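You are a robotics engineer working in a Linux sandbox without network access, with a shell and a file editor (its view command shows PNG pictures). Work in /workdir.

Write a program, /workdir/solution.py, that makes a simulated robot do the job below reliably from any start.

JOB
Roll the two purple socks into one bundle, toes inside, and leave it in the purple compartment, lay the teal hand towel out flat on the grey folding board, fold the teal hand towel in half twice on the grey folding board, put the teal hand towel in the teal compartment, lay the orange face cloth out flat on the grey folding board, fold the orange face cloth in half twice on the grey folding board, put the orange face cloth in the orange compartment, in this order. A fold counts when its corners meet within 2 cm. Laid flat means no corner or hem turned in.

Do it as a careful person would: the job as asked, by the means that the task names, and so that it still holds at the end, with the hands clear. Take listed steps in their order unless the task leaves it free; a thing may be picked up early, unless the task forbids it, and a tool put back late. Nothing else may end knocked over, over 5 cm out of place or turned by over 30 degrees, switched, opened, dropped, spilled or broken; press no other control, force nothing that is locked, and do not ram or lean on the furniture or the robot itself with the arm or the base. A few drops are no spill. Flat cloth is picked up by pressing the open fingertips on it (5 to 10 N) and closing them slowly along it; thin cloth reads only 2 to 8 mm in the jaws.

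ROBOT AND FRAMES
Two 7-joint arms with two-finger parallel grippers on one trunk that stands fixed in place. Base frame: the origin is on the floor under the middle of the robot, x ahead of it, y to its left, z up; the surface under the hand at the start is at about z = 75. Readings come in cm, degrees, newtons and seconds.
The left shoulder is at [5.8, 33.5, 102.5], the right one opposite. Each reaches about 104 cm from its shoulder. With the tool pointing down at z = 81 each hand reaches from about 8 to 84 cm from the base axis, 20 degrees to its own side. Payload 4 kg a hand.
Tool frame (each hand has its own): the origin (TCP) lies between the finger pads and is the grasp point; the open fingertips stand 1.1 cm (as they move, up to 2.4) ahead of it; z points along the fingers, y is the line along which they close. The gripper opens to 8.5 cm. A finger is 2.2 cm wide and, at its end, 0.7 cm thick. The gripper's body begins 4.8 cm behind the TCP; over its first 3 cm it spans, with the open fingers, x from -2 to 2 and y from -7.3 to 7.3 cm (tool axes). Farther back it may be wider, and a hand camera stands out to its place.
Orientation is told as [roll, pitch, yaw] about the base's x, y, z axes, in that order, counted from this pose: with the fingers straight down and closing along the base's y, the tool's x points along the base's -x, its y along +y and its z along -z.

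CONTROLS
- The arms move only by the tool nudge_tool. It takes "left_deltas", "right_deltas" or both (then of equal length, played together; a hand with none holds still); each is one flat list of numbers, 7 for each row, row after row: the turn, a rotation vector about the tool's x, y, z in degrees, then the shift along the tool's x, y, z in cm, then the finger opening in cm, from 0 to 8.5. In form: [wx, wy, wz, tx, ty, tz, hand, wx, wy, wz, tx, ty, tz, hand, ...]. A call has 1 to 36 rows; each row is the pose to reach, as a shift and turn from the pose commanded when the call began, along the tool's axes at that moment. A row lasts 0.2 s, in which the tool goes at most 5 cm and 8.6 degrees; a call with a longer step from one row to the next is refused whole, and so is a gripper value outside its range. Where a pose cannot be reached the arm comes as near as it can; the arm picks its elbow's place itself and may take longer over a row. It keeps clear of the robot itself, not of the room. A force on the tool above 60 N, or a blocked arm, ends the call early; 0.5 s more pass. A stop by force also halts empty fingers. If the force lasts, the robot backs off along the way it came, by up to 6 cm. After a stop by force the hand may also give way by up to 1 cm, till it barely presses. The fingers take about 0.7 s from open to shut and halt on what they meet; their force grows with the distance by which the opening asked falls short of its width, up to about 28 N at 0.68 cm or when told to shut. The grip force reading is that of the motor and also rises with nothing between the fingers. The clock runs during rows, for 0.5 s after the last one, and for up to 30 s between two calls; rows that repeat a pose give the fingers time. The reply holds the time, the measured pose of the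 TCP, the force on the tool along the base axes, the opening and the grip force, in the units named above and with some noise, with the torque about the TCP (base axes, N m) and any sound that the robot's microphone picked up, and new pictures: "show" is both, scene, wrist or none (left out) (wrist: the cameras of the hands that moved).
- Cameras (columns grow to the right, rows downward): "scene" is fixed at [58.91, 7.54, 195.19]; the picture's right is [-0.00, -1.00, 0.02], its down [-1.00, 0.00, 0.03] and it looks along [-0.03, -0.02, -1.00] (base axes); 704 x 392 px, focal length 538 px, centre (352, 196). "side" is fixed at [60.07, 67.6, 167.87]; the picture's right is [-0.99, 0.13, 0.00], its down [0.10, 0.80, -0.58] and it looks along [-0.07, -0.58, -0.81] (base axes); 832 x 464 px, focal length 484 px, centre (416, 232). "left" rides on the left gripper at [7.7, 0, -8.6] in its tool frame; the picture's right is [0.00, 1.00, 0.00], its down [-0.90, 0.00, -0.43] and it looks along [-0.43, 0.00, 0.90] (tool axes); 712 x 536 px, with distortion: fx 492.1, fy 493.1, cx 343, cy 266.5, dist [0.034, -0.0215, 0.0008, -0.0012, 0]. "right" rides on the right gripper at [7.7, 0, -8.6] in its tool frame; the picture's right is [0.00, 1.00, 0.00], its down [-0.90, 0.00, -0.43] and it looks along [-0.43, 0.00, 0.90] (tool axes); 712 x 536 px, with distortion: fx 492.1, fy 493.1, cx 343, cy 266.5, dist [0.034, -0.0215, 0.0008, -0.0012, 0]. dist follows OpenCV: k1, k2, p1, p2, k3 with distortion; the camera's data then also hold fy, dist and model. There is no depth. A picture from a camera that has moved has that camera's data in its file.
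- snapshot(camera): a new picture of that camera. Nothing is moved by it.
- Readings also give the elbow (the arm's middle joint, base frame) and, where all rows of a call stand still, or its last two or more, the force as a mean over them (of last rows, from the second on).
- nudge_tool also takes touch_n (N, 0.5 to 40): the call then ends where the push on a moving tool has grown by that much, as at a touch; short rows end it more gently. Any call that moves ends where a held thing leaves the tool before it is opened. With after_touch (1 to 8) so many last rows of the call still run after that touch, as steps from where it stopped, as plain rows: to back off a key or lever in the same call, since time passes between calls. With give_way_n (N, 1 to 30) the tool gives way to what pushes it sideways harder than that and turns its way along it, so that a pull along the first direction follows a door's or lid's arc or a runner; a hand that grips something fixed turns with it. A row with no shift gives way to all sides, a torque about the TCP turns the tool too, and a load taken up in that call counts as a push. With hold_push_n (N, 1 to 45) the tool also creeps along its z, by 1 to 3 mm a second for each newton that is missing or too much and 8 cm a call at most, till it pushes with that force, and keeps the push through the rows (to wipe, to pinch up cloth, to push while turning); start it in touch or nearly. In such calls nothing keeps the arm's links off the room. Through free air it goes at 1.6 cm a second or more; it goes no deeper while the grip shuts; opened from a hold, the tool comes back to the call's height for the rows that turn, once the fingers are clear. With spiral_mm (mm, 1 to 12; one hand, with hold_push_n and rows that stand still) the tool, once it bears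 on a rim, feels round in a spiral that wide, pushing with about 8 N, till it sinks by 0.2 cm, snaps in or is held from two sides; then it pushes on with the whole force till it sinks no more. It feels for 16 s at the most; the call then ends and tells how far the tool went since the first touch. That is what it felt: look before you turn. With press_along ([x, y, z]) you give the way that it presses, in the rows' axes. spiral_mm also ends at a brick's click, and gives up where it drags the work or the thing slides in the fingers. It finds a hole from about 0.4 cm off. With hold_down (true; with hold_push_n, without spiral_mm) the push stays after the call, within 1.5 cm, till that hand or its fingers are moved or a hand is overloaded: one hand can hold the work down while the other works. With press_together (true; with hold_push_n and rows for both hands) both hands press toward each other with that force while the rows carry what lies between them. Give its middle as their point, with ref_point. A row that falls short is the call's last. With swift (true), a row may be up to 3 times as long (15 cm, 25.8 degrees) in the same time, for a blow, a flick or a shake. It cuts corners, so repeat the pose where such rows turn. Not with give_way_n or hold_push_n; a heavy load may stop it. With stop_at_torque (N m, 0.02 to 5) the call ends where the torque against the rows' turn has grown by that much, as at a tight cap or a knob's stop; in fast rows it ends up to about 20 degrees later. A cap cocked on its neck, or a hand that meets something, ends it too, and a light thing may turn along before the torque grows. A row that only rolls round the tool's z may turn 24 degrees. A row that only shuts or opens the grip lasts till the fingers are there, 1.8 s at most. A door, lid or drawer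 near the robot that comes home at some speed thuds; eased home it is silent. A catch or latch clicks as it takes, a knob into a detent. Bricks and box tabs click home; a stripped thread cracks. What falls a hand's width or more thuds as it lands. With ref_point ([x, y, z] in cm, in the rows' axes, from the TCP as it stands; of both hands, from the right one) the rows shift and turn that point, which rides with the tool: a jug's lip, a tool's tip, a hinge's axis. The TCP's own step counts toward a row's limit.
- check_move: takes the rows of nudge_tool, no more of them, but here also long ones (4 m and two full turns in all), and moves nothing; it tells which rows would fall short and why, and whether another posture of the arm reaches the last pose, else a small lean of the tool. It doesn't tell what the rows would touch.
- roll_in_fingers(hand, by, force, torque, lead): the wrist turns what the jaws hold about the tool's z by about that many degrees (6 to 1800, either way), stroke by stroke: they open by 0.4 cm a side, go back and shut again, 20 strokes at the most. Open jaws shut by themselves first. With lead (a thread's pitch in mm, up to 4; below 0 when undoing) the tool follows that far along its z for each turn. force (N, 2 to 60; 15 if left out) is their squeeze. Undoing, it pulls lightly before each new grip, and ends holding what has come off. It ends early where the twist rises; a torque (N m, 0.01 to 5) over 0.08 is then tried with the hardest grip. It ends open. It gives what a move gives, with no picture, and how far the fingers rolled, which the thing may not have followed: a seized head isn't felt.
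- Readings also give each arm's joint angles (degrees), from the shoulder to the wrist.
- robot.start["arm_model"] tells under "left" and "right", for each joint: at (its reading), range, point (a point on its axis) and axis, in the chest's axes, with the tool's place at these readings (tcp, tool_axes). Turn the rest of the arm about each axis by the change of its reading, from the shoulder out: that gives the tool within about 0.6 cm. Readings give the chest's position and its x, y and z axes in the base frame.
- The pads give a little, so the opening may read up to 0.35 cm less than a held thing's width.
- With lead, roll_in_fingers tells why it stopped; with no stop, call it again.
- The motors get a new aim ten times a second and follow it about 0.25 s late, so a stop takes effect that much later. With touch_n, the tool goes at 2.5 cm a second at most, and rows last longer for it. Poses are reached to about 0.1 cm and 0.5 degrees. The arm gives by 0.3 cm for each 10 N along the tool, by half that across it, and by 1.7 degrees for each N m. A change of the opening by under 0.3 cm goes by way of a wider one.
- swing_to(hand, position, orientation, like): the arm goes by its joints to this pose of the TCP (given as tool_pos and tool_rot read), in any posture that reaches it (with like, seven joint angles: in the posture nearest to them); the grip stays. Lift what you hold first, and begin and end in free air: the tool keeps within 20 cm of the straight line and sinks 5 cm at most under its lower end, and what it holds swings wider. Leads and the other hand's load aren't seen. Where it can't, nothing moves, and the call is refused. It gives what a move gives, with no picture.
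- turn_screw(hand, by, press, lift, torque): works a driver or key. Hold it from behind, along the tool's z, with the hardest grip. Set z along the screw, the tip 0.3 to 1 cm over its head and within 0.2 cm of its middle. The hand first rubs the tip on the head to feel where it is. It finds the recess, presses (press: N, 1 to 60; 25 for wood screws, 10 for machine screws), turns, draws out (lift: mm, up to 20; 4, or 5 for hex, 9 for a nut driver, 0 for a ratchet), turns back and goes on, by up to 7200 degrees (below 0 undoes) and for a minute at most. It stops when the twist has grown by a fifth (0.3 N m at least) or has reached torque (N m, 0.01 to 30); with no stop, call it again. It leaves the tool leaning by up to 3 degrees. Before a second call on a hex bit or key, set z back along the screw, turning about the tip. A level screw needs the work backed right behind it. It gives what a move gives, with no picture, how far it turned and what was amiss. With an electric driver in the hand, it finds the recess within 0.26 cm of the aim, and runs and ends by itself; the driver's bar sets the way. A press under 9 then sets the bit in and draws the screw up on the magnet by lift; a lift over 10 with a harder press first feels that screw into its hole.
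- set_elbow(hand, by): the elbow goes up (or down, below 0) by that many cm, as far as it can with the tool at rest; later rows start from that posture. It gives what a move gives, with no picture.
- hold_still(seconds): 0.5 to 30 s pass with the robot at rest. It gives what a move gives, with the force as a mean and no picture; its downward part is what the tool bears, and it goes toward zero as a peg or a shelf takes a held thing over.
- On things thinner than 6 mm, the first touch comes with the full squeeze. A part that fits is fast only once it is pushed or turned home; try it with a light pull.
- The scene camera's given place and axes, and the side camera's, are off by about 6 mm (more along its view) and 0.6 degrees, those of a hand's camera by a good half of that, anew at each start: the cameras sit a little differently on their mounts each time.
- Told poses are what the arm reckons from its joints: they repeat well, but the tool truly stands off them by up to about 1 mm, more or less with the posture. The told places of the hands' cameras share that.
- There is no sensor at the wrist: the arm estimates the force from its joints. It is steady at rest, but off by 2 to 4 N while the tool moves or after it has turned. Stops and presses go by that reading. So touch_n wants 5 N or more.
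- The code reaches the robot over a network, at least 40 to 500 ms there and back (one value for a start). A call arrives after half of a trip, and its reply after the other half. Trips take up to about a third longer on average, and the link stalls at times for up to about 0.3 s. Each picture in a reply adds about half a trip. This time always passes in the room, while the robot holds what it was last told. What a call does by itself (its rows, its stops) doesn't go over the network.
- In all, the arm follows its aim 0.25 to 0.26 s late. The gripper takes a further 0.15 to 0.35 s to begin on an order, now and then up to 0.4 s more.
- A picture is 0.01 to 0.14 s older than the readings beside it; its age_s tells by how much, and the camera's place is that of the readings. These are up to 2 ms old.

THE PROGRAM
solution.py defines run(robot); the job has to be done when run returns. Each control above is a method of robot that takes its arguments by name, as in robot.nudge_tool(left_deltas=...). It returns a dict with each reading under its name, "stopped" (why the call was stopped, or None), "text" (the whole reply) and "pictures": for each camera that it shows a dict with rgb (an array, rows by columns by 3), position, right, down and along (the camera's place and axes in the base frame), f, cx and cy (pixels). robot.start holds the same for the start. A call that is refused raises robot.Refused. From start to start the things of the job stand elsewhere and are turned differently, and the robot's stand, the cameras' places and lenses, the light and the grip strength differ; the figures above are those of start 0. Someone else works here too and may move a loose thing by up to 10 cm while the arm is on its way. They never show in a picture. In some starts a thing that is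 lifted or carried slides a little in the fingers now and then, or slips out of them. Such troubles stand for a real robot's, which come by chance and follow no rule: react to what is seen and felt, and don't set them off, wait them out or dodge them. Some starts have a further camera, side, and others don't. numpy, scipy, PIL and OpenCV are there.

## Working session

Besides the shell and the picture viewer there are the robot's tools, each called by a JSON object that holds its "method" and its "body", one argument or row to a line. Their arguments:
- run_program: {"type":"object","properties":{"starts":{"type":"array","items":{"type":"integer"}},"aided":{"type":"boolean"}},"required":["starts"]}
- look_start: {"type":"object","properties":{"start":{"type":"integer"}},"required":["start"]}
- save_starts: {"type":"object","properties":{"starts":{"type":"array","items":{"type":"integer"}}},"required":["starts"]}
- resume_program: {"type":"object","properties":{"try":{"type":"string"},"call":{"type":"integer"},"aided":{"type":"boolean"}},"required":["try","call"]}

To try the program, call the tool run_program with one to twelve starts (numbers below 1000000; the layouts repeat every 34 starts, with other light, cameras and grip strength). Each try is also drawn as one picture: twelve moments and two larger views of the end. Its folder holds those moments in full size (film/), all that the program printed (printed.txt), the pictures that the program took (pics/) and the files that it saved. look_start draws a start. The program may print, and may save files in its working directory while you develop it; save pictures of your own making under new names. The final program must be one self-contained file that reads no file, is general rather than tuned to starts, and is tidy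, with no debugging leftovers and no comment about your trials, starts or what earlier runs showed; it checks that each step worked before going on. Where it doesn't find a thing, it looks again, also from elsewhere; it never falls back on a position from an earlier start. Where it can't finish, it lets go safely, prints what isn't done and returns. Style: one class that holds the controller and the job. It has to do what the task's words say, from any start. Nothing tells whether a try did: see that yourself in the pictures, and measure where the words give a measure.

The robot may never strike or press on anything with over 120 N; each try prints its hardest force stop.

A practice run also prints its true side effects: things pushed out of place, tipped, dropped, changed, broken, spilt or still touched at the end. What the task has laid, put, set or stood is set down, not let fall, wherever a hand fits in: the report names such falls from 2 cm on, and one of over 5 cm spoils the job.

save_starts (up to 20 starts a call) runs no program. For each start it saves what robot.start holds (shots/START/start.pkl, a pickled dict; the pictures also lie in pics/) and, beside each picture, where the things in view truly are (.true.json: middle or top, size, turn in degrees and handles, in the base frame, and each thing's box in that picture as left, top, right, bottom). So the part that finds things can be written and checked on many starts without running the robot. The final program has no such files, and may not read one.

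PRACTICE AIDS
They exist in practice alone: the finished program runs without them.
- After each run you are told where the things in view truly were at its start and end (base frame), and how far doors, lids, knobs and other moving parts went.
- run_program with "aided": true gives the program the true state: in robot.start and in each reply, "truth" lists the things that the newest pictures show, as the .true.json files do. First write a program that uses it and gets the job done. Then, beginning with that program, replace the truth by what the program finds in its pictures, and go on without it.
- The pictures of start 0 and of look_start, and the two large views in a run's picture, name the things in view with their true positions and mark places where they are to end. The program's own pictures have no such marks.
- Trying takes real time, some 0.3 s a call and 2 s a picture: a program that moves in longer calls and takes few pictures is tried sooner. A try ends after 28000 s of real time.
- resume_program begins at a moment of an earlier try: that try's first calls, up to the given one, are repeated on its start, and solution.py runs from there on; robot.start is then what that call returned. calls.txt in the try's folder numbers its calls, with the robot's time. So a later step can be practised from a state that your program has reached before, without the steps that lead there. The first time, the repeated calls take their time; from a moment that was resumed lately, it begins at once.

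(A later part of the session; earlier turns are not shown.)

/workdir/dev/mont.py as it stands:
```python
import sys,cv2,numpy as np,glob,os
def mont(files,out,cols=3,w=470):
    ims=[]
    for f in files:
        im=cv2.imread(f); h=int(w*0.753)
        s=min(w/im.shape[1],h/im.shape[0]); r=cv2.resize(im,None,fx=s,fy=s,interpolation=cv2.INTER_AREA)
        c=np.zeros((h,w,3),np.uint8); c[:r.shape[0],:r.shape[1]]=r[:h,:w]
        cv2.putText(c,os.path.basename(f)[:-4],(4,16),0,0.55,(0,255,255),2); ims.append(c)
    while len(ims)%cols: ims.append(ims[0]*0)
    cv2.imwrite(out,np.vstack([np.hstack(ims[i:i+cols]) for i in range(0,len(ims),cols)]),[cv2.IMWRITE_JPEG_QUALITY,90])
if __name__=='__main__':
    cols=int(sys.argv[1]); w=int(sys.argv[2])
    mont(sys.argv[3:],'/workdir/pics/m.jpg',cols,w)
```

```bash
cd /workdir && cat dev/e4.py && ls runs/ && ls runs/006_start24
```

```text
U, W = np.meshgrid(np.arange(24, -24, -CELL), np.arange(27, -27, -CELL), indexing='ij')
def grid(z): return np.stack([U, W, U * 0 + z], -1)
def largest(m):
    lab, n = ndimage.label(m)
    return lab == 1 + np.argmax(np.bincount(lab.ravel())[1:]) if n else m
def outline(m):
    c = max(cv2.findContours(m.astype('u1'), cv2.RETR_EXTERNAL, cv2.CHAIN_APPROX_NONE)[0], key=len)[:, 0]
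    p = grid(0)[c[:, 1], c[:, 0]]; p = ndimage.gaussian_filter1d(p, 1.5, axis=0, mode='wrap')
    p = np.vstack([p, p[:1]]); s = np.r_[0, np.cumsum(np.linalg.norm(np.diff(p, axis=0), axis=1))]
    t = np.arange(0, s[-1], .1); p = np.stack([np.interp(t, s, p[:, k]) for k in range(3)], -1)
    return p if np.cross(p, np.roll(p, -1, 0))[:, 2].sum() > 0 else p[::-1]
def corners(p):
    n = len(p); a = np.roll(p, -22, 0) - p; b = np.roll(p, 22, 0) - p
    ang = np.degrees(np.arctan2(np.cross(a, b)[:, 2], (a * b).sum(1))) % 360
    out = []
    for i in np.flatnonzero((ang == ndimage.minimum_filter1d(ang, 31, mode='wrap')) & (ang < 140)):
        e = [unit(p[(i + s * 32) % n] - p[(i + s * 8) % n]) for s in (1, -1)]
        run = []
        for s, d in zip((1, -1), e):
            q = p[(i + s * np.arange(8, n // 3)) % n]; k = 25
            while k < len(q) and np.abs(np.cross(q[:k] - q[0], unit(q[k] - q[0]))[:, 2]).max() < .35 + .002 * k: k += 5
            run.append(k / 10 + .5)
        out.append(dict(p=p[i], e=e, angle=np.degrees(np.arccos(e[0] @ e[1])), run=run, inward=unit(e[0] + e[1])))
    return out
OTHER = {'left': 'right', 'right': 'left'}
NAMES = {'teal': 'teal hand towel', 'orange': 'orange face cloth'}
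class Ex(Dev):
    def fit(s, h, tip, R, w=0):
        R = s.within_reach(h, over(tip, R, w), R); return over(tip, R, w), R
    def held(s, h): return s.state[h + '_opening'] > 0.1
    def pinch(s, spec, push=7, show=None, up=5):
        P = {h: s.fit(h, *spec[h]) for h in spec}
        s.move({h: [(p + up * UP, R, spec[h][2]), (p + 1.5 * UP,), (p + .3 * UP,)] for h, (p, R) in P.items()})
        s.move({h: [(), (), ()] + [(s.pos(h) + .02 * (k % 2) * s.rot(h)[:, 0], None, spec[h][2] * f) for k, f in enumerate(np.linspace(1, 0, 7)[1:], 1)] + [(), ()] for h in spec}, hold_push_n=push, show=show)
    def eye(s, h, u=-3, v=None, hgt=38):
        R = attitude(90 * SIDE[h], 25, -90 * SIDE[h]); p = vec(u, 14 * SIDE[h] if v is None else v, hgt) - R @ CAMERA
        return p, s.within_reach(h, p, R), OPEN
    def top(s, hands=HANDS, z=0.3, tag='top', move=True):
        if move: s.move({h: [(at(s.pos(h), max(s.pos(h)[2], 12)), None, None), s.eye(h), ()] for h in hands}, step=9, spin=16, swift=True, show='wrist')
        out = np.zeros(U.shape + (3,), 'u1'); seen = np.zeros(U.shape, bool)
        for h in hands:
            rgb, ok = s.sample(s.state['pictures'][h], grid(z), True)
            use = ok & (~seen | (W * SIDE[h] > 0)); out[use] = rgb[use]; seen |= ok
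        s.save(tag, out); s.seen = seen; return out
    def cloth(s, rgb, name):
        m = s.colour(rgb, name) & s.seen & (np.abs(U) < 18) & (np.abs(W) < 21)
        m = cv2.morphologyEx(m.astype('u1'), cv2.MORPH_OPEN, np.ones((3, 3)))
        if name == 'teal':
            c = cv2.morphologyEx(m, cv2.MORPH_CLOSE, cv2.getStructuringElement(2, (31, 31)))
            g = rgb.astype('f4')[..., 1]; m = m | (c & (g > np.median(g[m > 0]) * 1.1))
        return ndimage.binary_fill_holes(largest(m > 0))
    def stack(s):
        s.pinch({'left': (vec(11.3, 12.5, .3), attitude(0), 2.5), 'right': (vec(-2.6, -11.3, .3), attitude(-56), 2.5)})
        d = vec(-12.3, 6, 0)
        s.move({h: [(s.pos(h) + 4 * UP,), (s.pos(h) + d + 4 * UP,), (s.pos(h) + d + .8 * UP,), (None, None, 3), (), (s.pos(h) + d + 10 * UP,)] for h in HANDS}, step=2.5)
    def socks(s, lean, w0, dw, l0, dl, sweep):
        s.stack(); h = 'left'
        s.move({'right': [(vec(-8, -32, 25),)], 'left': [(vec(-8, 10, 17), attitude(60))]}, step=9, spin=16, swift=True)
        p, a = vec(-17, -11.4, 0), 34
        for i in range(10):
            s.move({h: [(*s.fit(h, at(p + 4 * way(a) + 1.5 * way(a + 90), 15), attitude(a + 90)), OPEN), ()]}, step=9, spin=16, swift=True, show='wrist')
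            rgb, s.seen = s.sample(s.state['pictures'][h], grid(0.8), True); s.keep_pics('look%d' % i); s.tell('purple sock')
            P = grid(0)[largest(s.colour(rgb, 'purple') & s.seen)]
            near = P[np.linalg.norm(P - p, axis=1) < 12]; t = (near - p) @ way(a); rear = np.percentile(t, 1.0)
            k = t < rear + 3; p = p + rear * way(a) + ((near[k] - p) @ way(a + 90)).mean() * way(a + 90)
            l = l0 + dl * i; w = w0 + dw * i
            c = p + l * way(a); r = np.linalg.norm(P - c, axis=1); k = (np.abs(r - 7) < 1) & ((P - c) @ way(a) > 2)
            left = np.percentile((P - p) @ way(a), 99)
            s.log('flip', i, p, a, 'left', left)
            if left < l + 4 or k.sum() < 100: break
            a2 = heading(P[k].mean(0) - c); a2 = a + np.clip(a2 - a, -25, 25)
            s.pinch({h: (p + way(a) * (w / 2 - 1.0), attitude(a + 90), w)}, 6, 'wrist'); s.keep_pics('grip%d' % i)
            g = s.tip(h); back = -min(l, max(0, (c - vec(-12, -7, 0)) @ way(a))) * way(a) if a < 80 else 0 * c
            c2 = c + back; th = .5 + .3 * i
            if np.linalg.norm(back) > .5: s.move({h: [(s.pos(h) + back + 1.2 * UP,)]}, step=2.5)
            end = at(c2 + (l - 2) * way(a2), th)
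            L = next((x for x in range(lean, 0, -5) if s.reaches(h, over(end, attitude(a2 + 90, x, a2 + 180), 0) + 4 * way(a2) + 3 * UP, attitude(a2 + 90, x, a2 + 180))), 0)
            R1 = attitude((a + a2) / 2 + 90, L / 2, a2 + 180); R2 = attitude(a2 + 90, L, a2 + 180)
            s.move({h: [s.fit(h, at(.6 * (g + back) + .4 * c2, .6 * l), attitude(a + 90)), s.fit(h, at(c2 + .5 * way(a2), l - .5), R1), s.fit(h, end, R2), ()]}, step=2, show='wrist'); s.keep_pics('put%d' % i)
            s.log('lean', L); o = s.state[h + '_opening'] + 2; q = s.pos(h) + (o / 2 - .3) * UP * np.sin(np.radians(L))
            s.move({h: [(q, None, o), (), (q + sweep * way(a2) + .3 * UP,), (q + sweep * way(a2) - 4 * s.rot(h)[:, 2],)]}, step=2)
            p, a = c2, a2
        s.call('snapshot', camera='side'); s.tell('purple sock')
    def clear(s):
        s.pinch({'left': (vec(1, 8, .3), attitude(0), 4), 'right': (vec(4, -12, .3), attitude(0), 4)})
        s.move({'left': [(vec(-4, 14, 30), attitude(20, 10, 0)), (vec(-4, 62, 30), attitude(60, 20, 45)), (None, None, 5), (), (), s.eye('left', v=40)], 'right': [(vec(-6, -18, 26), attitude(0, 10, 0)), (vec(-8, -50, 26), attitude(-30)), (None, None, 5), (), (), (vec(-4, -30, 26), attitude(-90))]})
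    def trail(s, h, name, D):
        """hang from h, lay the low end on the board, and pinch it with the other hand"""
        o, g = OTHER[h], SIDE[h]; u = np.clip(60 - s.origin[0], -6, 4); R = attitude(90 * g, 20, -90 * g)
        mine = [s.fit(h, at(s.tip(h), 18), R), s.fit(h, vec(u, s.tip(h)[1], D + 2), R), s.fit(h, vec(u, -6 * g, D + 2), R), (), (), s.fit(h, vec(u, -3 * g, D - 5), R), s.fit(h, vec(u, 24 * g, D - 27), R), ()]
        away = s.eye(o, u, -30 * g)
        s.move({h: mine, o: [(at(s.pos(o), max(s.pos(o)[2], 14)), None, OPEN), away, (), (), (), (), s.eye(o, u, -8 * g, 32), ()]}, show='wrist')
        rgb = s.top([o], move=False, tag='trail'); s.tell(NAMES[name])
        C = corners(outline(s.cloth(rgb, name))); c = max(C, key=lambda c: np.linalg.norm(c['p'] - at(s.tip(h), 0)))
        s.log('end', c['p'], c['angle'])
        for depth, w in ((1.4, 4.5), (2.5, 5.5), (3.5, 6)):
            yaw = (heading(c['inward']) + 90) % 180; yaw = yaw - 180 if (o == 'right' and yaw > 20) or (o == 'left' and yaw > 165) else yaw
            s.pinch({o: (c['p'] + depth * c['inward'] + .25 * UP, attitude(yaw), w)}, show='wrist', up=7); s.keep_pics('pinch')
            s.move({o: [(s.pos(o) + 5 * UP,), ()]}, step=2, show='wrist'); s.tell(NAMES[name])
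            if s.held(o): return
    def stretch(s, R, z, u, start, most):
        P = {h: s.fit(h, vec(u, start / 2 * SIDE[h], z), R[h]) for h in HANDS}
        s.move({h: [(at(s.pos(h), max(s.pos(h)[2], 14)),), P[h], ()] for h in HANDS})
        s.move({h: [(s.pos(h) + vec(0, (most - start) / 2 * SIDE[h], 0),)] for h in HANDS}, step=.5, touch_n=5, show='wrist', retries=0)
        span = np.linalg.norm(s.tip('left') - s.tip('right')); s.log('span', span); return span
    def spread(s, name, w, depth, lean):
        N = NAMES[name]; D = 42 if name == 'teal' else 35
        C = s.corners(N); g = C[1] + unit(at(C.mean(0) - C[1], 0)) * 4.2; g[2] = -.7
        s.move({'left': [(*s.fit('left', at(g, 15), attitude(90)), 4)]}); s.pinch({'left': (g, attitude(90), 4)})
        s.trail('left', name, D - 3)
        s.move({'left': [(None, None, 4), (), ()]})
        s.trail('right', name, D)
        R = {h: attitude(0, 15, -90 * SIDE[h]) for h in HANDS}
        span = s.stretch(R, 26, 2, D - 12, D + 4) - 1.2; s.keep_pics('diag'); s.tell(N)
        s.move({h: [s.fit(h, vec(u, span / 2 * SIDE[h], z), R[h]) for u, z in ((9, 24), (7, 20), (-5, 8), (-13, 1.0))] + [(None, None, 4), (), ()] for h in HANDS}, step=3)
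        for n in range(3):
            rgb = s.top(); s.tell(N); C = s.corners(N)
            if s.tr[N][0]['lies_open'] > .96 and n: break
            V_ = corners(outline(s.cloth(rgb, name))); s.log('corners', [(c['p'][:2].round(1).tolist(), int(c['angle']), c['run']) for c in V_])
            pairs = [(0, 3), (1, 2)] + ([(0, 1), (2, 3)] if name == 'orange' else [])
            pair = max(pairs, key=lambda q: abs(C[q[0], 1] - C[q[1], 1]) + 3 * (C[q[0], 2] + C[q[1], 2]) - 3 * sum(min(np.linalg.norm(c['p'] - at(C[k], 0)) for c in V_) for k in q))
            pair = sorted(pair, key=lambda k: -C[k, 1]); spec = {}
            for h, k, k2 in zip(HANDS, pair, pair[::-1]):
                c = min(V_, key=lambda c: np.linalg.norm(c['p'] - at(C[k], 0)))
                e = sorted(c['e'], key=lambda e: -e @ (C[k2] - C[k]))
                yaw = (heading(e[1]) + 90) % 180; yaw = yaw if h == 'left' else yaw - 180
                spec[h] = (c['p'] + 1.4 * e[0] + depth * e[1] + .25 * UP, attitude(yaw, 12, heading(e[0])), w)
            s.move({h: [(*s.fit(h, spec[h][0] + 9 * UP, spec[h][1]), w)] for h in HANDS}, step=9, spin=16, swift=True)
            s.pinch(spec, show='wrist'); s.keep_pics('pinch')
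            R = {h: attitude(90 * SIDE[h], 15, -90 * SIDE[h]) for h in HANDS}; E = 33 if name == 'teal' else 22
            span = s.stretch(R, 29, 3, E - 4, E + 8) - 1.0; s.keep_pics('curtain'); s.tell(N)
            s.move({h: [s.fit(h, vec(u, span / 2 * SIDE[h], z), R[h]) for u, z in ((12, 28), (11, 25), (-5, 9), (-14, 2.5), (-15, 1.0))] + [(None, None, 4), (), ()] for h in HANDS}, step=3)
        s.fold1(name, w, depth, lean)
    def box(s, name, tag):
        m = s.cloth(s.top(tag=tag), name); s.tell(NAMES[name]); p = outline(m)
        K = [p[np.argmax(p @ vec(a, b, 0))] for a, b in ((-1, 1), (-1, -1), (1, -1), (1, 1))]
        s.log('box', np.array(K)[:, :2].round(1).tolist(), 'area', m.sum() * CELL ** 2); return K
    def fold1(s, name, w, depth, lean):
        K = s.box(name, 'flat'); spec = {}; paths = {}
        for h, a, b, o in (('left', K[3], K[0], K[2]), ('right', K[2], K[1], K[3])):
            d = unit(b - a); e = unit(o - a); yaw = heading(d) % 360 - 180 + 90 * SIDE[h]
            spec[h] = (a + 1.4 * e + depth * d + .25 * UP, attitude(yaw, 12, heading(e)), w)
            g0 = a + 1.4 * e + 2 * d; g1 = b + 1.4 * e - 2 * d; H = np.linalg.norm(g1 - g0) / 2
            paths[h] = [s.fit(h, g0 + (g1 - g0) * f + z * UP, turn(np.cross(UP, d), lean * f) @ spec[h][1]) for f, z in ((.08, .3 * H), (.3, .75 * H), (.55, .9 * H), (.8, .6 * H + .5), (1, 1.0))] + [()]
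        s.pinch(spec, show='wrist', up=7); s.keep_pics('f1pinch')
        s.move(paths, step=2.5, show='wrist'); s.keep_pics('f1put'); s.tell(NAMES[name])
        s.move({h: [(s.pos(h) + 1.2 * np.sin(np.radians(lean)) * UP, None, 3), (), (), (s.pos(h) + 2.5 * d + 1.5 * UP,), (s.pos(h) + 4 * d + 7 * UP,)] for h in HANDS}, step=2)
        K = s.box(name, 'half'); h = 'right'
        a = (K[0] + K[3]) / 2; b = (K[1] + K[2]) / 2; d = unit(b - a); R = attitude(heading(d) + 90)
        s.move({'left': [s.eye('left', v=40)], h: [(*s.fit(h, a + 10 * UP, R), w)]}, step=9, spin=16, swift=True)
        s.pinch({h: (a + (depth + .5) * d + .3 * UP, R, w + 1)}, show='wrist'); s.keep_pics('f2pinch')
        g0 = a + 2.3 * d; g1 = b - 2.3 * d; H = np.linalg.norm(g1 - g0) / 2
        s.move({h: [s.fit(h, g0 + (g1 - g0) * f + z * UP, turn(np.cross(UP, d), lean * f) @ R) for f, z in ((.08, .3 * H), (.3, .75 * H), (.55, .9 * H), (.8, .6 * H + .5), (1, 1.3))] + [()]}, step=2.5, show='wrist'); s.keep_pics('f2put'); s.tell(NAMES[name])
        s.move({h: [(s.pos(h) + 1.2 * np.sin(np.radians(lean)) * UP, None, 3.5), (), (), (s.pos(h) + 2.5 * d + 1.5 * UP,), (s.pos(h) + 4 * d + 7 * UP,)]}, step=2)
        s.box(name, 'quarter')

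def run(robot):
    s = Ex(robot); k = which(robot); s.true_board()
    if k == 0: s.socks(30, 3.8, .3, 4.5, .4, 2)
    if k == 16: s.socks(15, 4.5, .4, 4.5, .5, 3)
    if k == 3: s.clear(); s.spread('teal', 4, 1.1, 35)
    if k == 29: s.clear(); s.spread('teal', 3.5, 2.2, 20)
    if k == 24: s.clear(); s.spread('orange', 4, 1.1, 35)
    if k == 30: s.clear(); s.spread('orange', 3.5, 2.2, 20)
003_start16
004_start16
004_start3
004_start6
004_start9
005_start14
005_start24
005_start3
005_start6
005_start9
006_start0
006_start16
006_start24
006_start29
006_start3
006_start30
calls.txt
d01_trail.jpg
d02_pinch_right.jpg
d03_trail.jpg
d04_pinch_left.jpg
d05_diag_right.jpg
d06_diag_left.jpg
d07_top.jpg
d08_pinch_right.jpg
d09_pinch_left.jpg
d10_curtain_right.jpg
d11_curtain_left.jpg
d12_top.jpg
d13_flat.jpg
d14_f1pinch_right.jpg
d15_f1pinch_left.jpg
d16_f1put_right.jpg
d17_f1put_left.jpg
d18_half.jpg
d19_f2pinch_right.jpg
d20_f2put_right.jpg
d21_quarter.jpg
film
film.png
log.txt
pics
printed.txt
solution.py
```

```bash
cd /workdir && grep -v ' \. ' runs/006_start24/log.txt | cut -c1-260; python3 dev/mont.py 5 400 runs/006_start24/d*.jpg
```

```text
[ 35.5  161 #7] TRUE orange face cloth [[-3.3, 13.8, 0.3], [-0.3, 26.7, 3.2], [-3.1, 4.6, 1.6], [9.5, -2.6, 0.5]] open 0.55 top 5.4
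[ 35.5  161 #7] end [ 9.5 -2.4  0. ] 111.06696482847161
[ 45.5  206 #10] TRUE orange face cloth [[-2.5, 13.2, 0.3], [-0.2, 26.6, 3.1], [-1.2, 4.2, 1.5], [8.7, -1.3, 5.8]] open 0.52 top 5.8
[ 54.2  243 #12] TRUE orange face cloth [[8.2, -11.3, 3.0], [-9.0, 1.6, 2.6], [1.5, -13.5, 0.3], [1.7, -24.6, 9.4]] open 0.44 top 9.7
[ 54.2  243 #12] end [-9.7  0.9  0. ] 88.29916784209789
[ 67.7  303 #15] TRUE orange face cloth [[7.2, -10.6, 2.7], [-8.7, -0.2, 5.5], [1.4, -13.4, 0.3], [1.7, -24.6, 9.4]] open 0.43 top 9.8
[ 74.3  341 #17]    ! stopped in row 11 (left hand): the force on the tool changed by as much as was asked; the commanded pose now lies on the row's line, as far along as the tool got
[ 74.3  341 #17] span 31.47981513045374
[ 74.3  341 #17] TRUE orange face cloth [[6.9, -1.8, 20.0], [2.5, 15.9, 26.7], [4.7, -0.3, 12.6], [2.0, -15.9, 27.4]] open 0.32 top 28.7
[ 81.9  372 #19] TRUE orange face cloth [[-3.9, -1.5, 0.8], [-13.4, 16.3, 0.6], [2.7, -0.5, 0.3], [-12.8, -18.4, 1.2]] open 0.64 top 2.8
[ 81.9  372 #19] corners [([-13.8, 16.0], 75, [7.5, 24.0]), ([-16.7, 10.0], 141, [17.0, 7.0]), ([-16.8, -12.5], 139, [7.5, 18.5]), ([-13.1, -18.4], 85, [16.5, 7.5]), ([2.6, -0.3], 90, [23.5, 23.5])]
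[100.1  447 #24]    ! stopped in row 6 (left hand): the force on the tool changed by as much as was asked; the commanded pose now lies on the row's line, as far along as the tool got
[100.1  447 #24] span 21.29268639850173
[100.1  447 #24] TRUE orange face cloth [[1.3, -12.8, 7.0], [1.8, 11.5, 7.0], [3.0, 12.1, 28.4], [3.1, -12.1, 29.3]] open 0.11 top 30.6
[108.0  475 #26] TRUE orange face cloth [[6.3, -10.9, 0.3], [6.5, 12.3, 0.4], [-18.1, 11.6, 1.4], [-17.2, -12.1, 1.5]] open 0.97 top 2.8
[109.6  478 #27] TRUE orange face cloth [[6.3, -10.9, 0.3], [6.5, 12.3, 0.4], [-18.1, 11.6, 1.4], [-17.2, -12.1, 1.5]] open 0.97 top 2.8
[109.6  478 #27] box [[-17.8, 11.4], [-17.7, -11.8], [6.4, -10.5], [5.9, 12.1]] area 560.6400000000001
[127.0  549 #30] TRUE orange face cloth [[-15.1, -12.6, 0.9], [-16.0, 11.8, 1.4], [-17.2, 12.1, 0.4], [-16.5, -12.6, 0.9]] open 0.51 top 2.9
[134.8  568 #32]    ! right hand out of reach, approached as far as the arm can: row 3 (row 3: joint 6, 7 at its end (1 is at the shoulder); short by 2.5 cm and 5.0 degrees)
[134.8  568 #32] TRUE orange face cloth [[-16.8, -12.9, 1.1], [-18.9, 11.5, 1.1], [-17.2, 12.1, 0.4], [-16.6, -12.7, 0.6]] open 0.52 top 2.2
[134.8  568 #32] box [[-17.8, 11.5], [-17.1, -12.6], [-5.2, -12.2], [-6.5, 12.6]] area 295.1000000000001
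[136.6  570 #33]    ! right hand out of reach, approached as far as the arm can: row 1 (row 1: joint 6, 7 at its end (1 is at the shoulder); short by 4.5 cm and 15.0 degrees)
[138.0  572 #34]    ! right hand out of reach, approached as far as the arm can: row 1 (row 1: joint 6, 7 at its end (1 is at the shoulder); short by 2.2 cm and 8.0 degrees)
[142.6  577 #35]    ! right hand out of reach, approached as far as the arm can: row 10 (row 10: joint 6, 7 at its end (1 is at the shoulder); short by 0.0 cm and 0.0 degrees)
[143.6  580 #36]    ! right hand out of reach, approached as far as the arm can: row 1 (row 1: joint 6, 7 at its end (1 is at the shoulder); short by 2.2 cm and 8.0 degrees)
[143.6  580 #36] TRUE orange face cloth [[-16.8, -12.9, 1.1], [-18.9, 11.5, 1.1], [-17.2, 12.1, 0.4], [-16.6, -12.7, 0.6]] open 0.52 top 2.2
[145.3  581 #37]    ! right hand out of reach, approached as far as the arm can: row 4 (row 4: joint 6, 7 at its end (1 is at the shoulder); short by 0.6 cm and 0.0 degrees)
[146.9  585 #38]    ! right hand out of reach, approached as far as the arm can: row 2 (row 2: joint 6, 7 at its end (1 is at the shoulder); short by 5.5 cm and 10.0 degrees)
[146.9  585 #38] TRUE orange face cloth [[-16.8, -12.9, 1.1], [-18.9, 11.5, 1.1], [-17.2, 12.1, 0.4], [-16.6, -12.7, 0.6]] open 0.52 top 2.2
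[146.9  585 #38] box [[-17.8, 11.4], [-17.9, -1.0], [-5.8, -1.2], [-6.6, 12.4]] area 158.59000000000003
```

View /workdir/pics/m.jpg

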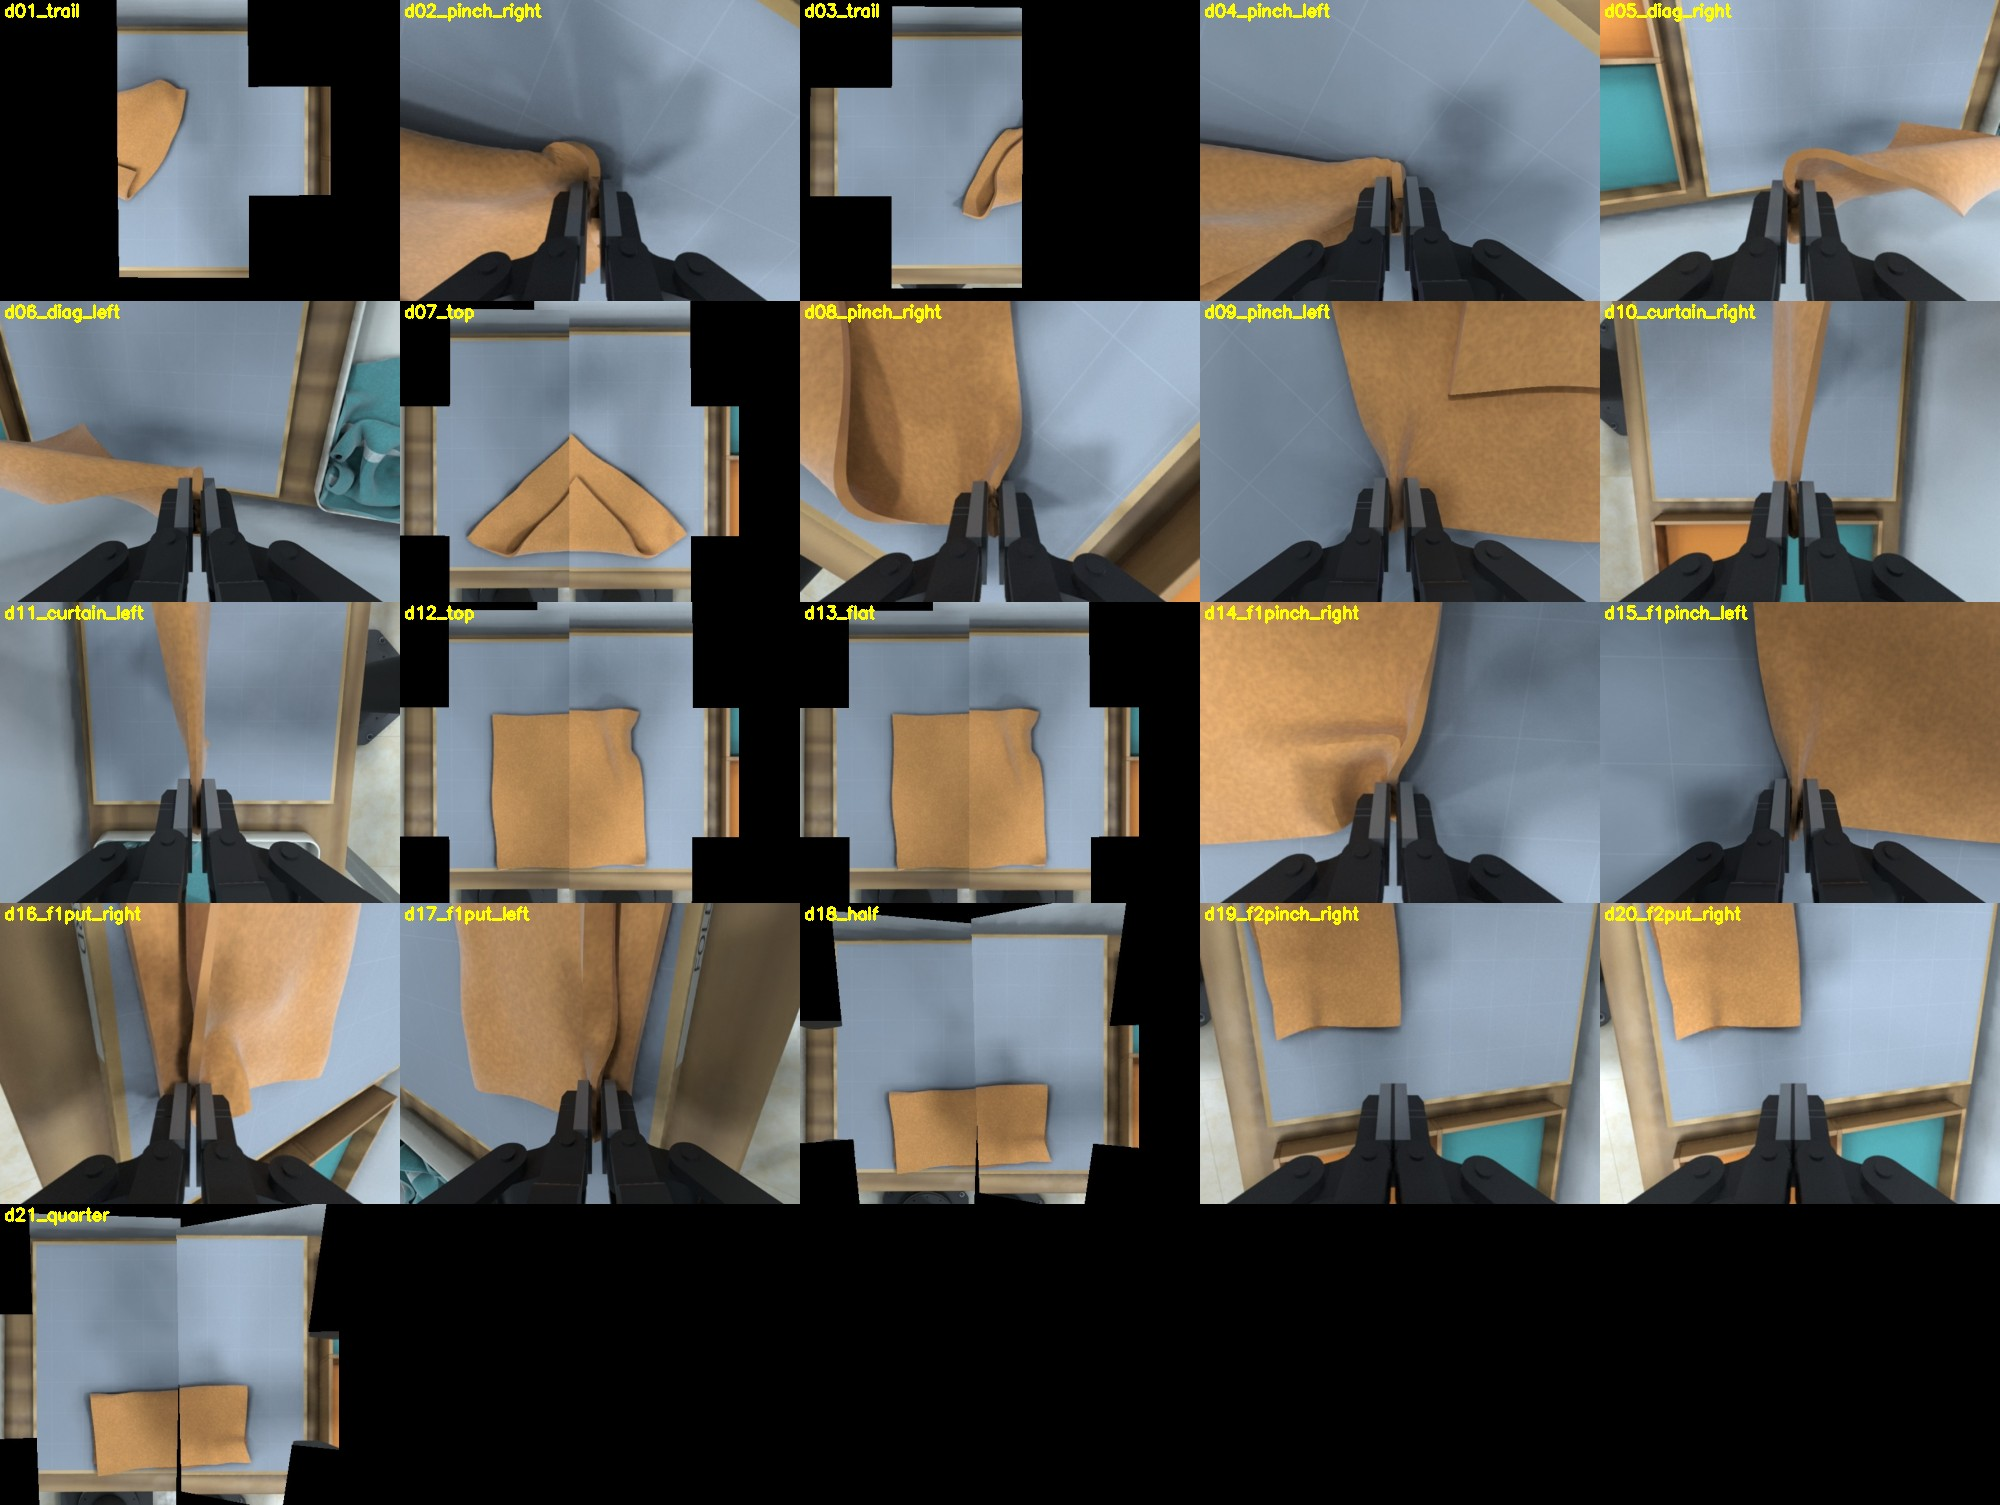

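```bash
cd /workdir && grep ' \. ' runs/006_start24/log.txt | cut -c1-260 | sed "s/'//g"; grep -v ' \. ' runs/006_start3/log.txt | cut -c1-260; python3 dev/mont.py 6 330 runs/006_start3/d*.jpg
```

```text
[  2.9    4 #1]  . nudge  11 l [1.  8.  2.7] F [ 1.7 -1.4  1.7] o4.05 j 9,58,-36,70,34,61,132 11 r [  4.  -12.    2.7] F [-3.  -1.5 -2. ] o3.95 j 6,57,-27,69,26,59,143
[ 12.8   71 #2]  . nudge {hold_push_n: 7} 11 l [1.  8.  2.6] F [-0.5 -1.   7.9] o0.25 j 9,58,-35,70,35,60,131 11 r [  4.2 -12.    2.6] F [-2.4 -1.7  6.7] o0.25 j 6,57,-27,69,26,59,143
[ 20.2  102 #3]  . nudge  29 l [-3.  43.4 26.6] F [-1.1 -2.1  0. ] o8.51 j -37,36,-25,67,-9,86,106 29 r [ -4.  -30.1  25.2] F [-3.8  2.8 -2.6] o5.00 j -7,26,-15,78,7,76,82
[ 21.9  104 #4]  . nudge  4 l [-12.5  41.8  17.3] F [-2.  -2.3  0.5] o4.05 j -25,21,-19,102,8,56,92
[ 23.7  108 #5]  . nudge  5 l [-12.   41.9   2.2] F [-1.2  0.1 12.3] o4.12 j -20,37,-13,112,16,30,85
[ 27.7  126 #6]  . nudge {hold_push_n: 7} 11 l [-12.2  41.9   2.1] F [-1.7 -1.9  7.1] o0.25 j -20,37,-13,112,16,31,85
[ 35.5  161 #7]  . nudge {show: wrist} 34 l [ 1.4 24.8  7.3] F [-0.9 -3.5  0.5] o0.25 j -17,48,-29,83,2,51,86 34 r [  1.5 -11.3  20.9] F [-5.1  3.  -0.5] o8.51 j -3,38,-21,73,-12,64,82
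[ 38.9  173 #8]  . nudge  12 r [ 8.9 -1.2  2.6] F [-5.5  4.   0.4] o4.56 j 28,66,7,40,-6,73,2
[ 43.6  196 #9]  . nudge {hold_push_n: 7, show: wrist} 11 r [ 8.8 -0.5  2.6] F [-6.7  7.5  6.5] o0.51 j 28,66,6,41,-7,72,3
[ 45.5  206 #10]  . nudge {show: wrist} 4 r [ 8.9 -1.1  7. ] F [-2.9  4.4 -3.2] o0.51 j 28,64,6,37,-6,78,2
[ 47.5  215 #11]  . nudge  3 l [ 1.4 24.8  7.3] F [-1.5 -3.2  0.1] o4.05 j -17,48,-29,83,2,51,86
[ 54.2  243 #12]  . nudge {show: wrist} 29 l [ 1.5 11.3 20.9] F [-2.4 -2.6  0. ] o8.51 j -6,41,-33,72,-2,63,73 29 r [  1.5 -24.8  10.5] F [-5.7  3.6 -2.4] o0.51 j -13,43,-17,82,-9,56,96
[ 57.5  255 #13]  . nudge  11 l [-8.9 -0.4  2.7] F [ 0.4 -1.3  3.7] o4.56 j 22,52,-29,80,28,53,88
[ 66.0  293 #14]  . nudge {hold_push_n: 7, show: wrist} 11 l [-8.8 -0.7  2.9] F [ 0.5 -4.3  6.5] o0.61 j 22,52,-29,80,28,53,88
[ 67.7  303 #15]  . nudge {show: wrist} 4 l [-8.9 -0.4  7.5] F [ 0.4 -1.1 -1.8] o0.32 j 21,49,-31,78,26,59,90
[ 71.4  323 #16]  . nudge  14 l [ 2.  12.1 28.5] F [ 0.3 -1.3 -0.5] o0.32 j -5,43,-49,55,19,83,146 14 r [  2.  -12.1  28.5] F [-1.4  2.4 -1.9] o0.51 j -4,40,-37,57,9,82,154
[ 74.3  341 #17]  . nudge {touch_n: 5, show: wrist} 16 l [ 2.1 16.4 28.6] F [ 0.2 -3.5  1.7] o0.32 j -11,43,-50,57,18,83,151 16 r [  2.  -16.4  28.5] F [-1.5  2.1  0.5] o0.51 j -9,38,-38,59,8,82,159
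[ 79.5  364 #18]  . nudge  18 l [-13.   15.8   3.4] F [ 1.3 -0.6  0.6] o4.05 j -13,44,-42,112,28,29,136 18 r [-13.  -15.9   3.4] F [-2.2 -1.8 -0.2] o4.01 j -12,41,-34,113,16,28,151
[ 81.9  372 #19]  . nudge {swift: True, show: wrist} 8 l [-3.  17.3 27. ] F [-2.4 -0.5  0.2] o8.51 j -7,29,-20,77,-15,71,85 8 r [ -3.  -17.3  27. ] F [-2.5 -0.1 -0.4] o8.51 j 2,27,1,78,-26,75,96
[ 83.9  376 #20]  . nudge {swift: True} 4 l [ 1.1 -0.2 11.7] F [-0.8 -1.  -0.5] o4.01 j 19,57,-20,47,5,79,100 4 r [-13.1 -17.   11.8] F [-2.3  1.8 -1.1] o4.05 j 49,24,43,118,-38,38,56
[ 85.3  379 #21]  . nudge  3 l [ 1.2 -0.3  2.8] F [ 0.5 -0.9  1.3] o4.01 j 19,62,-20,54,6,67,101 3 r [-13.  -16.8   2.8] F [-0.4  1.5  1.8] o4.05 j 38,35,29,122,-57,25,74
[ 95.0  427 #22]  . nudge {hold_push_n: 7, show: wrist} 11 l [ 1.2 -0.3  2.8] F [-1.3 -0.2  7.5] o0.68 j 19,62,-20,53,7,67,101 11 r [-13.  -16.7   2.7] F [-3.3  4.   6.8] o0.44 j 37,35,28,122,-57,25,74
[ 98.3  439 #23]  . nudge  11 l [ 3.   9.7 31.1] F [-0.8 -2.5  0.2] o0.40 j 9,40,-16,47,-4,88,68 11 r [ 3.  -9.7 31.2] F [-4.7  0.2 -1.5] o0.44 j 26,39,31,49,-34,93,85
[100.1  447 #24]  . nudge {touch_n: 5, show: wrist} 12 l [ 2.9 11.3 31.1] F [-1.6 -1.4  0.3] o0.40 j 8,39,-16,48,-4,87,69 12 r [  3.  -11.2  31.3] F [1.4 1.7 2.3] o0.44 j 25,38,31,51,-33,93,86
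[106.2  469 #25]  . nudge  22 l [-15.   10.9   3.6] F [0.4 0.2 1.2] o4.01 j 9,37,-18,113,-5,25,71 22 r [-14.9 -11.    3.5] F [ 2.8 -0.2  2.1] o4.05 j 34,36,21,116,-49,36,115
[108.0  474 #26]  . nudge {swift: True, show: wrist} 5 l [-2.9 17.4 27. ] F [0.5 0.5 0.4] o8.51 j -9,29,-21,77,-14,70,84 5 r [ -3.1 -17.3  27. ] F [1.9 0.5 2.1] o8.47 j 20,28,30,79,-39,81,105
[109.6  478 #27]  . nudge {swift: True, show: wrist} 3 l [-3.  17.4 26.9] F [-0.2  1.2 -1. ] o8.51 j -9,29,-21,77,-14,70,84 3 r [ -2.9 -17.3  27. ] F [2.2 0.3 2.6] o8.47 j 19,29,30,79,-39,81,106
[112.3  482 #28]  . nudge  8 l [ 4.7 11.   2.9] F [-0.7  0.3  1.4] o4.05 j 9,54,-13,71,-1,51,72 8 r [ 5.5 -9.6  3.4] F [ 1.1  0.9 11.9] o4.05 j 29,56,29,70,-41,61,102
[122.3  525 #29]  . nudge {hold_push_n: 7, show: wrist} 11 l [ 4.7 10.8  2.8] F [-3.3  1.   7.1] o0.65 j 9,54,-13,71,-1,50,72 11 r [ 5.3 -9.6  2.8] F [1.2 1.7 7.6] o0.29 j 29,56,28,71,-41,60,102
[127.0  549 #30]  . nudge {show: wrist} 15 l [-17.1  10.    3. ] F [-1.2  3.8  3.4] o0.40 j 81,43,38,135,-18,-12,50 15 r [-17.1 -10.1   3.3] F [ 4.9 -0.3  0.6] o0.25 j 37,40,-22,132,-79,-46,120
[129.7  559 #31]  . nudge  8 l [-21.2   9.9  10. ] F [-0.8  3.5  0.7] o3.00 j 103,34,59,136,-19,3,52 8 r [-21.2 -10.2  10.2] F [ 3.7 -2.9 -0.7] o3.04 j 40,27,-26,134,-98,-46,133
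[134.8  568 #32]  . nudge {swift: True, show: wrist} 5 l [-9.  14.6 22.1] F [-2.3  0.4  0.6] o6.69 j 44,17,37,104,-32,50,97 5 r [-11.  -14.2  20.6] F [ 2.4 -0.8  2.5] o6.73 j -15,84,-131,110,-93,-117,175
[136.6  570 #33]  . nudge {swift: True} 6 l [-8.  19.4 22.8] F [-1.7 -1.   1.3] o8.47 j 36,17,36,103,-34,56,105 6 r [-11.  -14.1  20.5] F [ 3.5 -0.4  2.7] o7.85 j -15,84,-131,110,-93,-117,175
[138.0  572 #34]  . nudge  14 r [-11.2 -13.9  20.5] F [ 3.5 -1.   2.9] o4.12 j -15,84,-131,110,-93,-117,175
[142.6  577 #35]  . nudge {hold_push_n: 7, show: wrist} 11 r [-10.8 -13.7  18.6] F [4.6 0.4 0.9] o0.00 j -15,86,-129,111,-91,-115,175
[143.6  580 #36]  . nudge {show: wrist} 25 r [-10.8 -13.6  18.6] F [ 4.4 -0.1  1.1] o0.00 j -14,87,-130,111,-90,-117,175
[145.3  581 #37]  . nudge  8 r [-10.9 -14.4  19.5] F [3.7 0.5 0.9] o3.48 j -15,85,-131,111,-92,-117,175
[146.9  585 #38]  . nudge {swift: True, show: wrist} 4 l [-5.5 18.4 24.9] F [0.4 1.  1.1] o8.47 j 26,22,30,91,-35,67,104 4 r [-10.9 -14.5  19.6] F [ 2.4 -0.3  1.8] o6.00 j -15,85,-131,110,-92,-117,175
[ 36.9  172 #7] TRUE teal hand towel [[-2.4, 18.7, 1.6], [-0.6, 19.9, 10.5], [-5.8, -3.6, 0.5], [3.6, -4.9, 0.3]] open 0.48 top 14.3
[ 36.9  172 #7] end [11.  -7.6  0. ] 97.03214389736954
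[ 49.8  226 #10] TRUE teal hand towel [[-2.4, 18.7, 1.4], [-0.5, 20.0, 10.3], [-3.2, -4.6, 0.3], [7.3, -7.5, 0.6]] open 0.42 top 14.2
[ 58.1  258 #12] TRUE teal hand towel [[-0.8, 1.8, 0.3], [-3.4, 6.7, 0.3], [3.5, -26.6, 2.4], [5.5, -24.9, 10.4]] open 0.42 top 17.1
[ 58.1  258 #12] end [-2.9  6.5  0. ] 87.60645892850214
[ 71.4  317 #15] TRUE teal hand towel [[-0.9, 1.9, 0.3], [-2.1, 5.5, 4.8], [3.5, -26.6, 2.5], [5.6, -25.0, 10.4]] open 0.43 top 17.0
[ 77.9  348 #17]    ! stopped in row 13 (right hand): the force on the tool changed by as much as was asked; the commanded pose now lies on the row's line, as far along as the tool got
[ 77.9  348 #17] span 40.563716296611666
[ 77.9  348 #17] TRUE teal hand towel [[2.6, 10.4, 8.0], [1.8, 20.3, 26.1], [6.8, -13.6, 15.5], [5.0, -15.2, 25.2]] open 0.27 top 28.0
[ 85.2  379 #19] TRUE teal hand towel [[6.8, 10.1, 0.3], [-14.2, 20.8, 0.3], [-0.3, -13.1, 0.5], [-11.8, -23.7, -0.3]] open 0.62 top 2.5
[ 85.2  379 #19] corners [([-12.9, 20.5], 125, [3.0, 20.0]), ([-15.6, 18.9], 110, [10.0, 3.0]), ([-16.2, -18.8], 98, [3.0, 32.0]), ([-13.2, -20.9], 134, [4.0, 3.0]), ([-9.7, -20.9], 133, [12.5, 4.0]), ([-0.5, -13.2], 90, [6.5, 11.5]), ([7.0, 9.9], 79, [12.0, 2
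[102.5  445 #24]    ! stopped in row 11 (right hand): the force on the tool changed by as much as was asked; the commanded pose now lies on the row's line, as far along as the tool got
[102.5  445 #24] span 37.72538294148711
[102.5  445 #24] TRUE teal hand towel [[4.8, 3.6, 15.2], [4.2, 20.2, 27.8], [3.1, -20.2, 28.9], [-4.6, -16.6, 15.9]] open 0.23 top 30.2
[110.0  471 #26] TRUE teal hand towel [[-1.3, 3.2, 0.3], [-12.4, 19.2, 1.2], [-16.3, -19.8, 2.4], [-6.8, -16.8, 0.7]] open 0.42 top 3.7
[110.0  471 #26] corners [([-1.1, 3.2], 84, [12.0, 5.5]), ([-12.2, 19.0], 49, [3.5, 5.5]), ([-16.9, -9.1], 158, [3.0, 9.5]), ([-17.1, -19.1], 89, [4.0, 11.5]), ([-1.1, -20.2], 84, [5.5, 17.0])]
[126.2  536 #31]    ! stopped in row 10 (right hand): the force on the tool changed by as much as was asked; the commanded pose now lies on the row's line, as far along as the tool got
[126.2  536 #31] span 36.514493180181084
[126.2  536 #31] TRUE teal hand towel [[6.3, 4.2, 22.1], [3.0, 19.1, 30.4], [3.1, -20.3, 30.9], [-3.1, -16.4, 10.8]] open 0.22 top 31.2
[133.7  564 #33] TRUE teal hand towel [[-11.2, 1.6, 1.4], [-17.0, 19.3, 1.7], [-18.1, -19.2, 0.5], [-3.3, -15.5, 0.6]] open 0.53 top 3.6
[133.7  564 #33] corners [([-14.0, 19.1], 103, [3.5, 13.0]), ([-16.9, 19.1], 85, [34.5, 3.5]), ([-17.8, -19.3], 90, [18.5, 34.5]), ([0.4, -19.2], 107, [6.5, 19.0]), ([1.4, -13.9], 128, [4.5, 6.0])]
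[152.3  634 #38]    ! stopped in row 11 (left hand): the force on the tool changed by as much as was asked; the commanded pose now lies on the row's line, as far along as the tool got
[152.3  634 #38] span 36.976028079385856
[152.3  634 #38] TRUE teal hand towel [[1.7, 21.6, 12.1], [3.0, 20.2, 32.0], [2.9, -19.3, 30.5], [-0.9, -16.4, 7.3]] open 0.16 top 32.0
[160.6  665 #40] TRUE teal hand towel [[1.1, 21.4, 0.3], [-16.9, 19.4, 1.2], [-17.5, -19.3, 0.9], [6.9, -18.0, 0.3]] open 0.92 top 3.0
[160.6  665 #40] box [[-17.0, 19.0], [-17.6, -19.2], [6.8, -18.1], [1.5, 20.9]] area 882.9700000000001
[177.1  739 #43] TRUE teal hand towel [[-15.1, 19.7, 1.9], [-18.2, 19.3, 0.3], [-16.7, -19.6, 0.5], [-16.0, -18.9, 2.0]] open 0.49 top 2.8
[189.6  774 #45]    ! left hand out of reach, approached as far as the arm can: row 4 (row 4: joint 6, 7 at its end (1 is at the shoulder); short by 3.5 cm and 8.0 degrees)
[189.6  774 #45] TRUE teal hand towel [[-15.9, 19.7, 3.1], [-18.8, 19.1, 0.3], [-16.7, -19.6, 0.5], [-17.8, -18.6, 2.1]] open 0.52 top 3.3
[189.6  774 #45] box [[-17.8, -2.2], [-17.8, -19.3], [-5.8, -20.3], [-5.0, -2.1]] area 221.31000000000003
[191.0  776 #46]    ! left hand out of reach, approached as far as the arm can: row 1 (row 1: joint 6, 7 at its end (1 is at the shoulder); short by 4.4 cm and 3.0 degrees)
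[205.7  834 #49] TRUE teal hand towel [[-19.9, 3.1, 1.0], [-14.4, 10.3, 0.3], [-16.7, -19.0, 0.6], [-17.8, -17.1, 1.9]] open 0.33 top 4.0
[209.3  845 #51]    ! left hand out of reach, approached as far as the arm can: row 2 (row 2: joint 6, 7 at its end (1 is at the shoulder); short by 1.4 cm and 3.0 degrees)
[209.3  845 #51] TRUE teal hand towel [[-19.9, 3.1, 0.9], [-14.4, 10.3, 0.3], [-16.7, -19.0, 0.7], [-17.8, -17.1, 2.0]] open 0.33 top 4.4
[209.3  845 #51] box [[-14.1, 10.1], [-16.4, -18.9], [-4.8, -18.8], [-6.8, 4.8]] area 287.20000000000005
```

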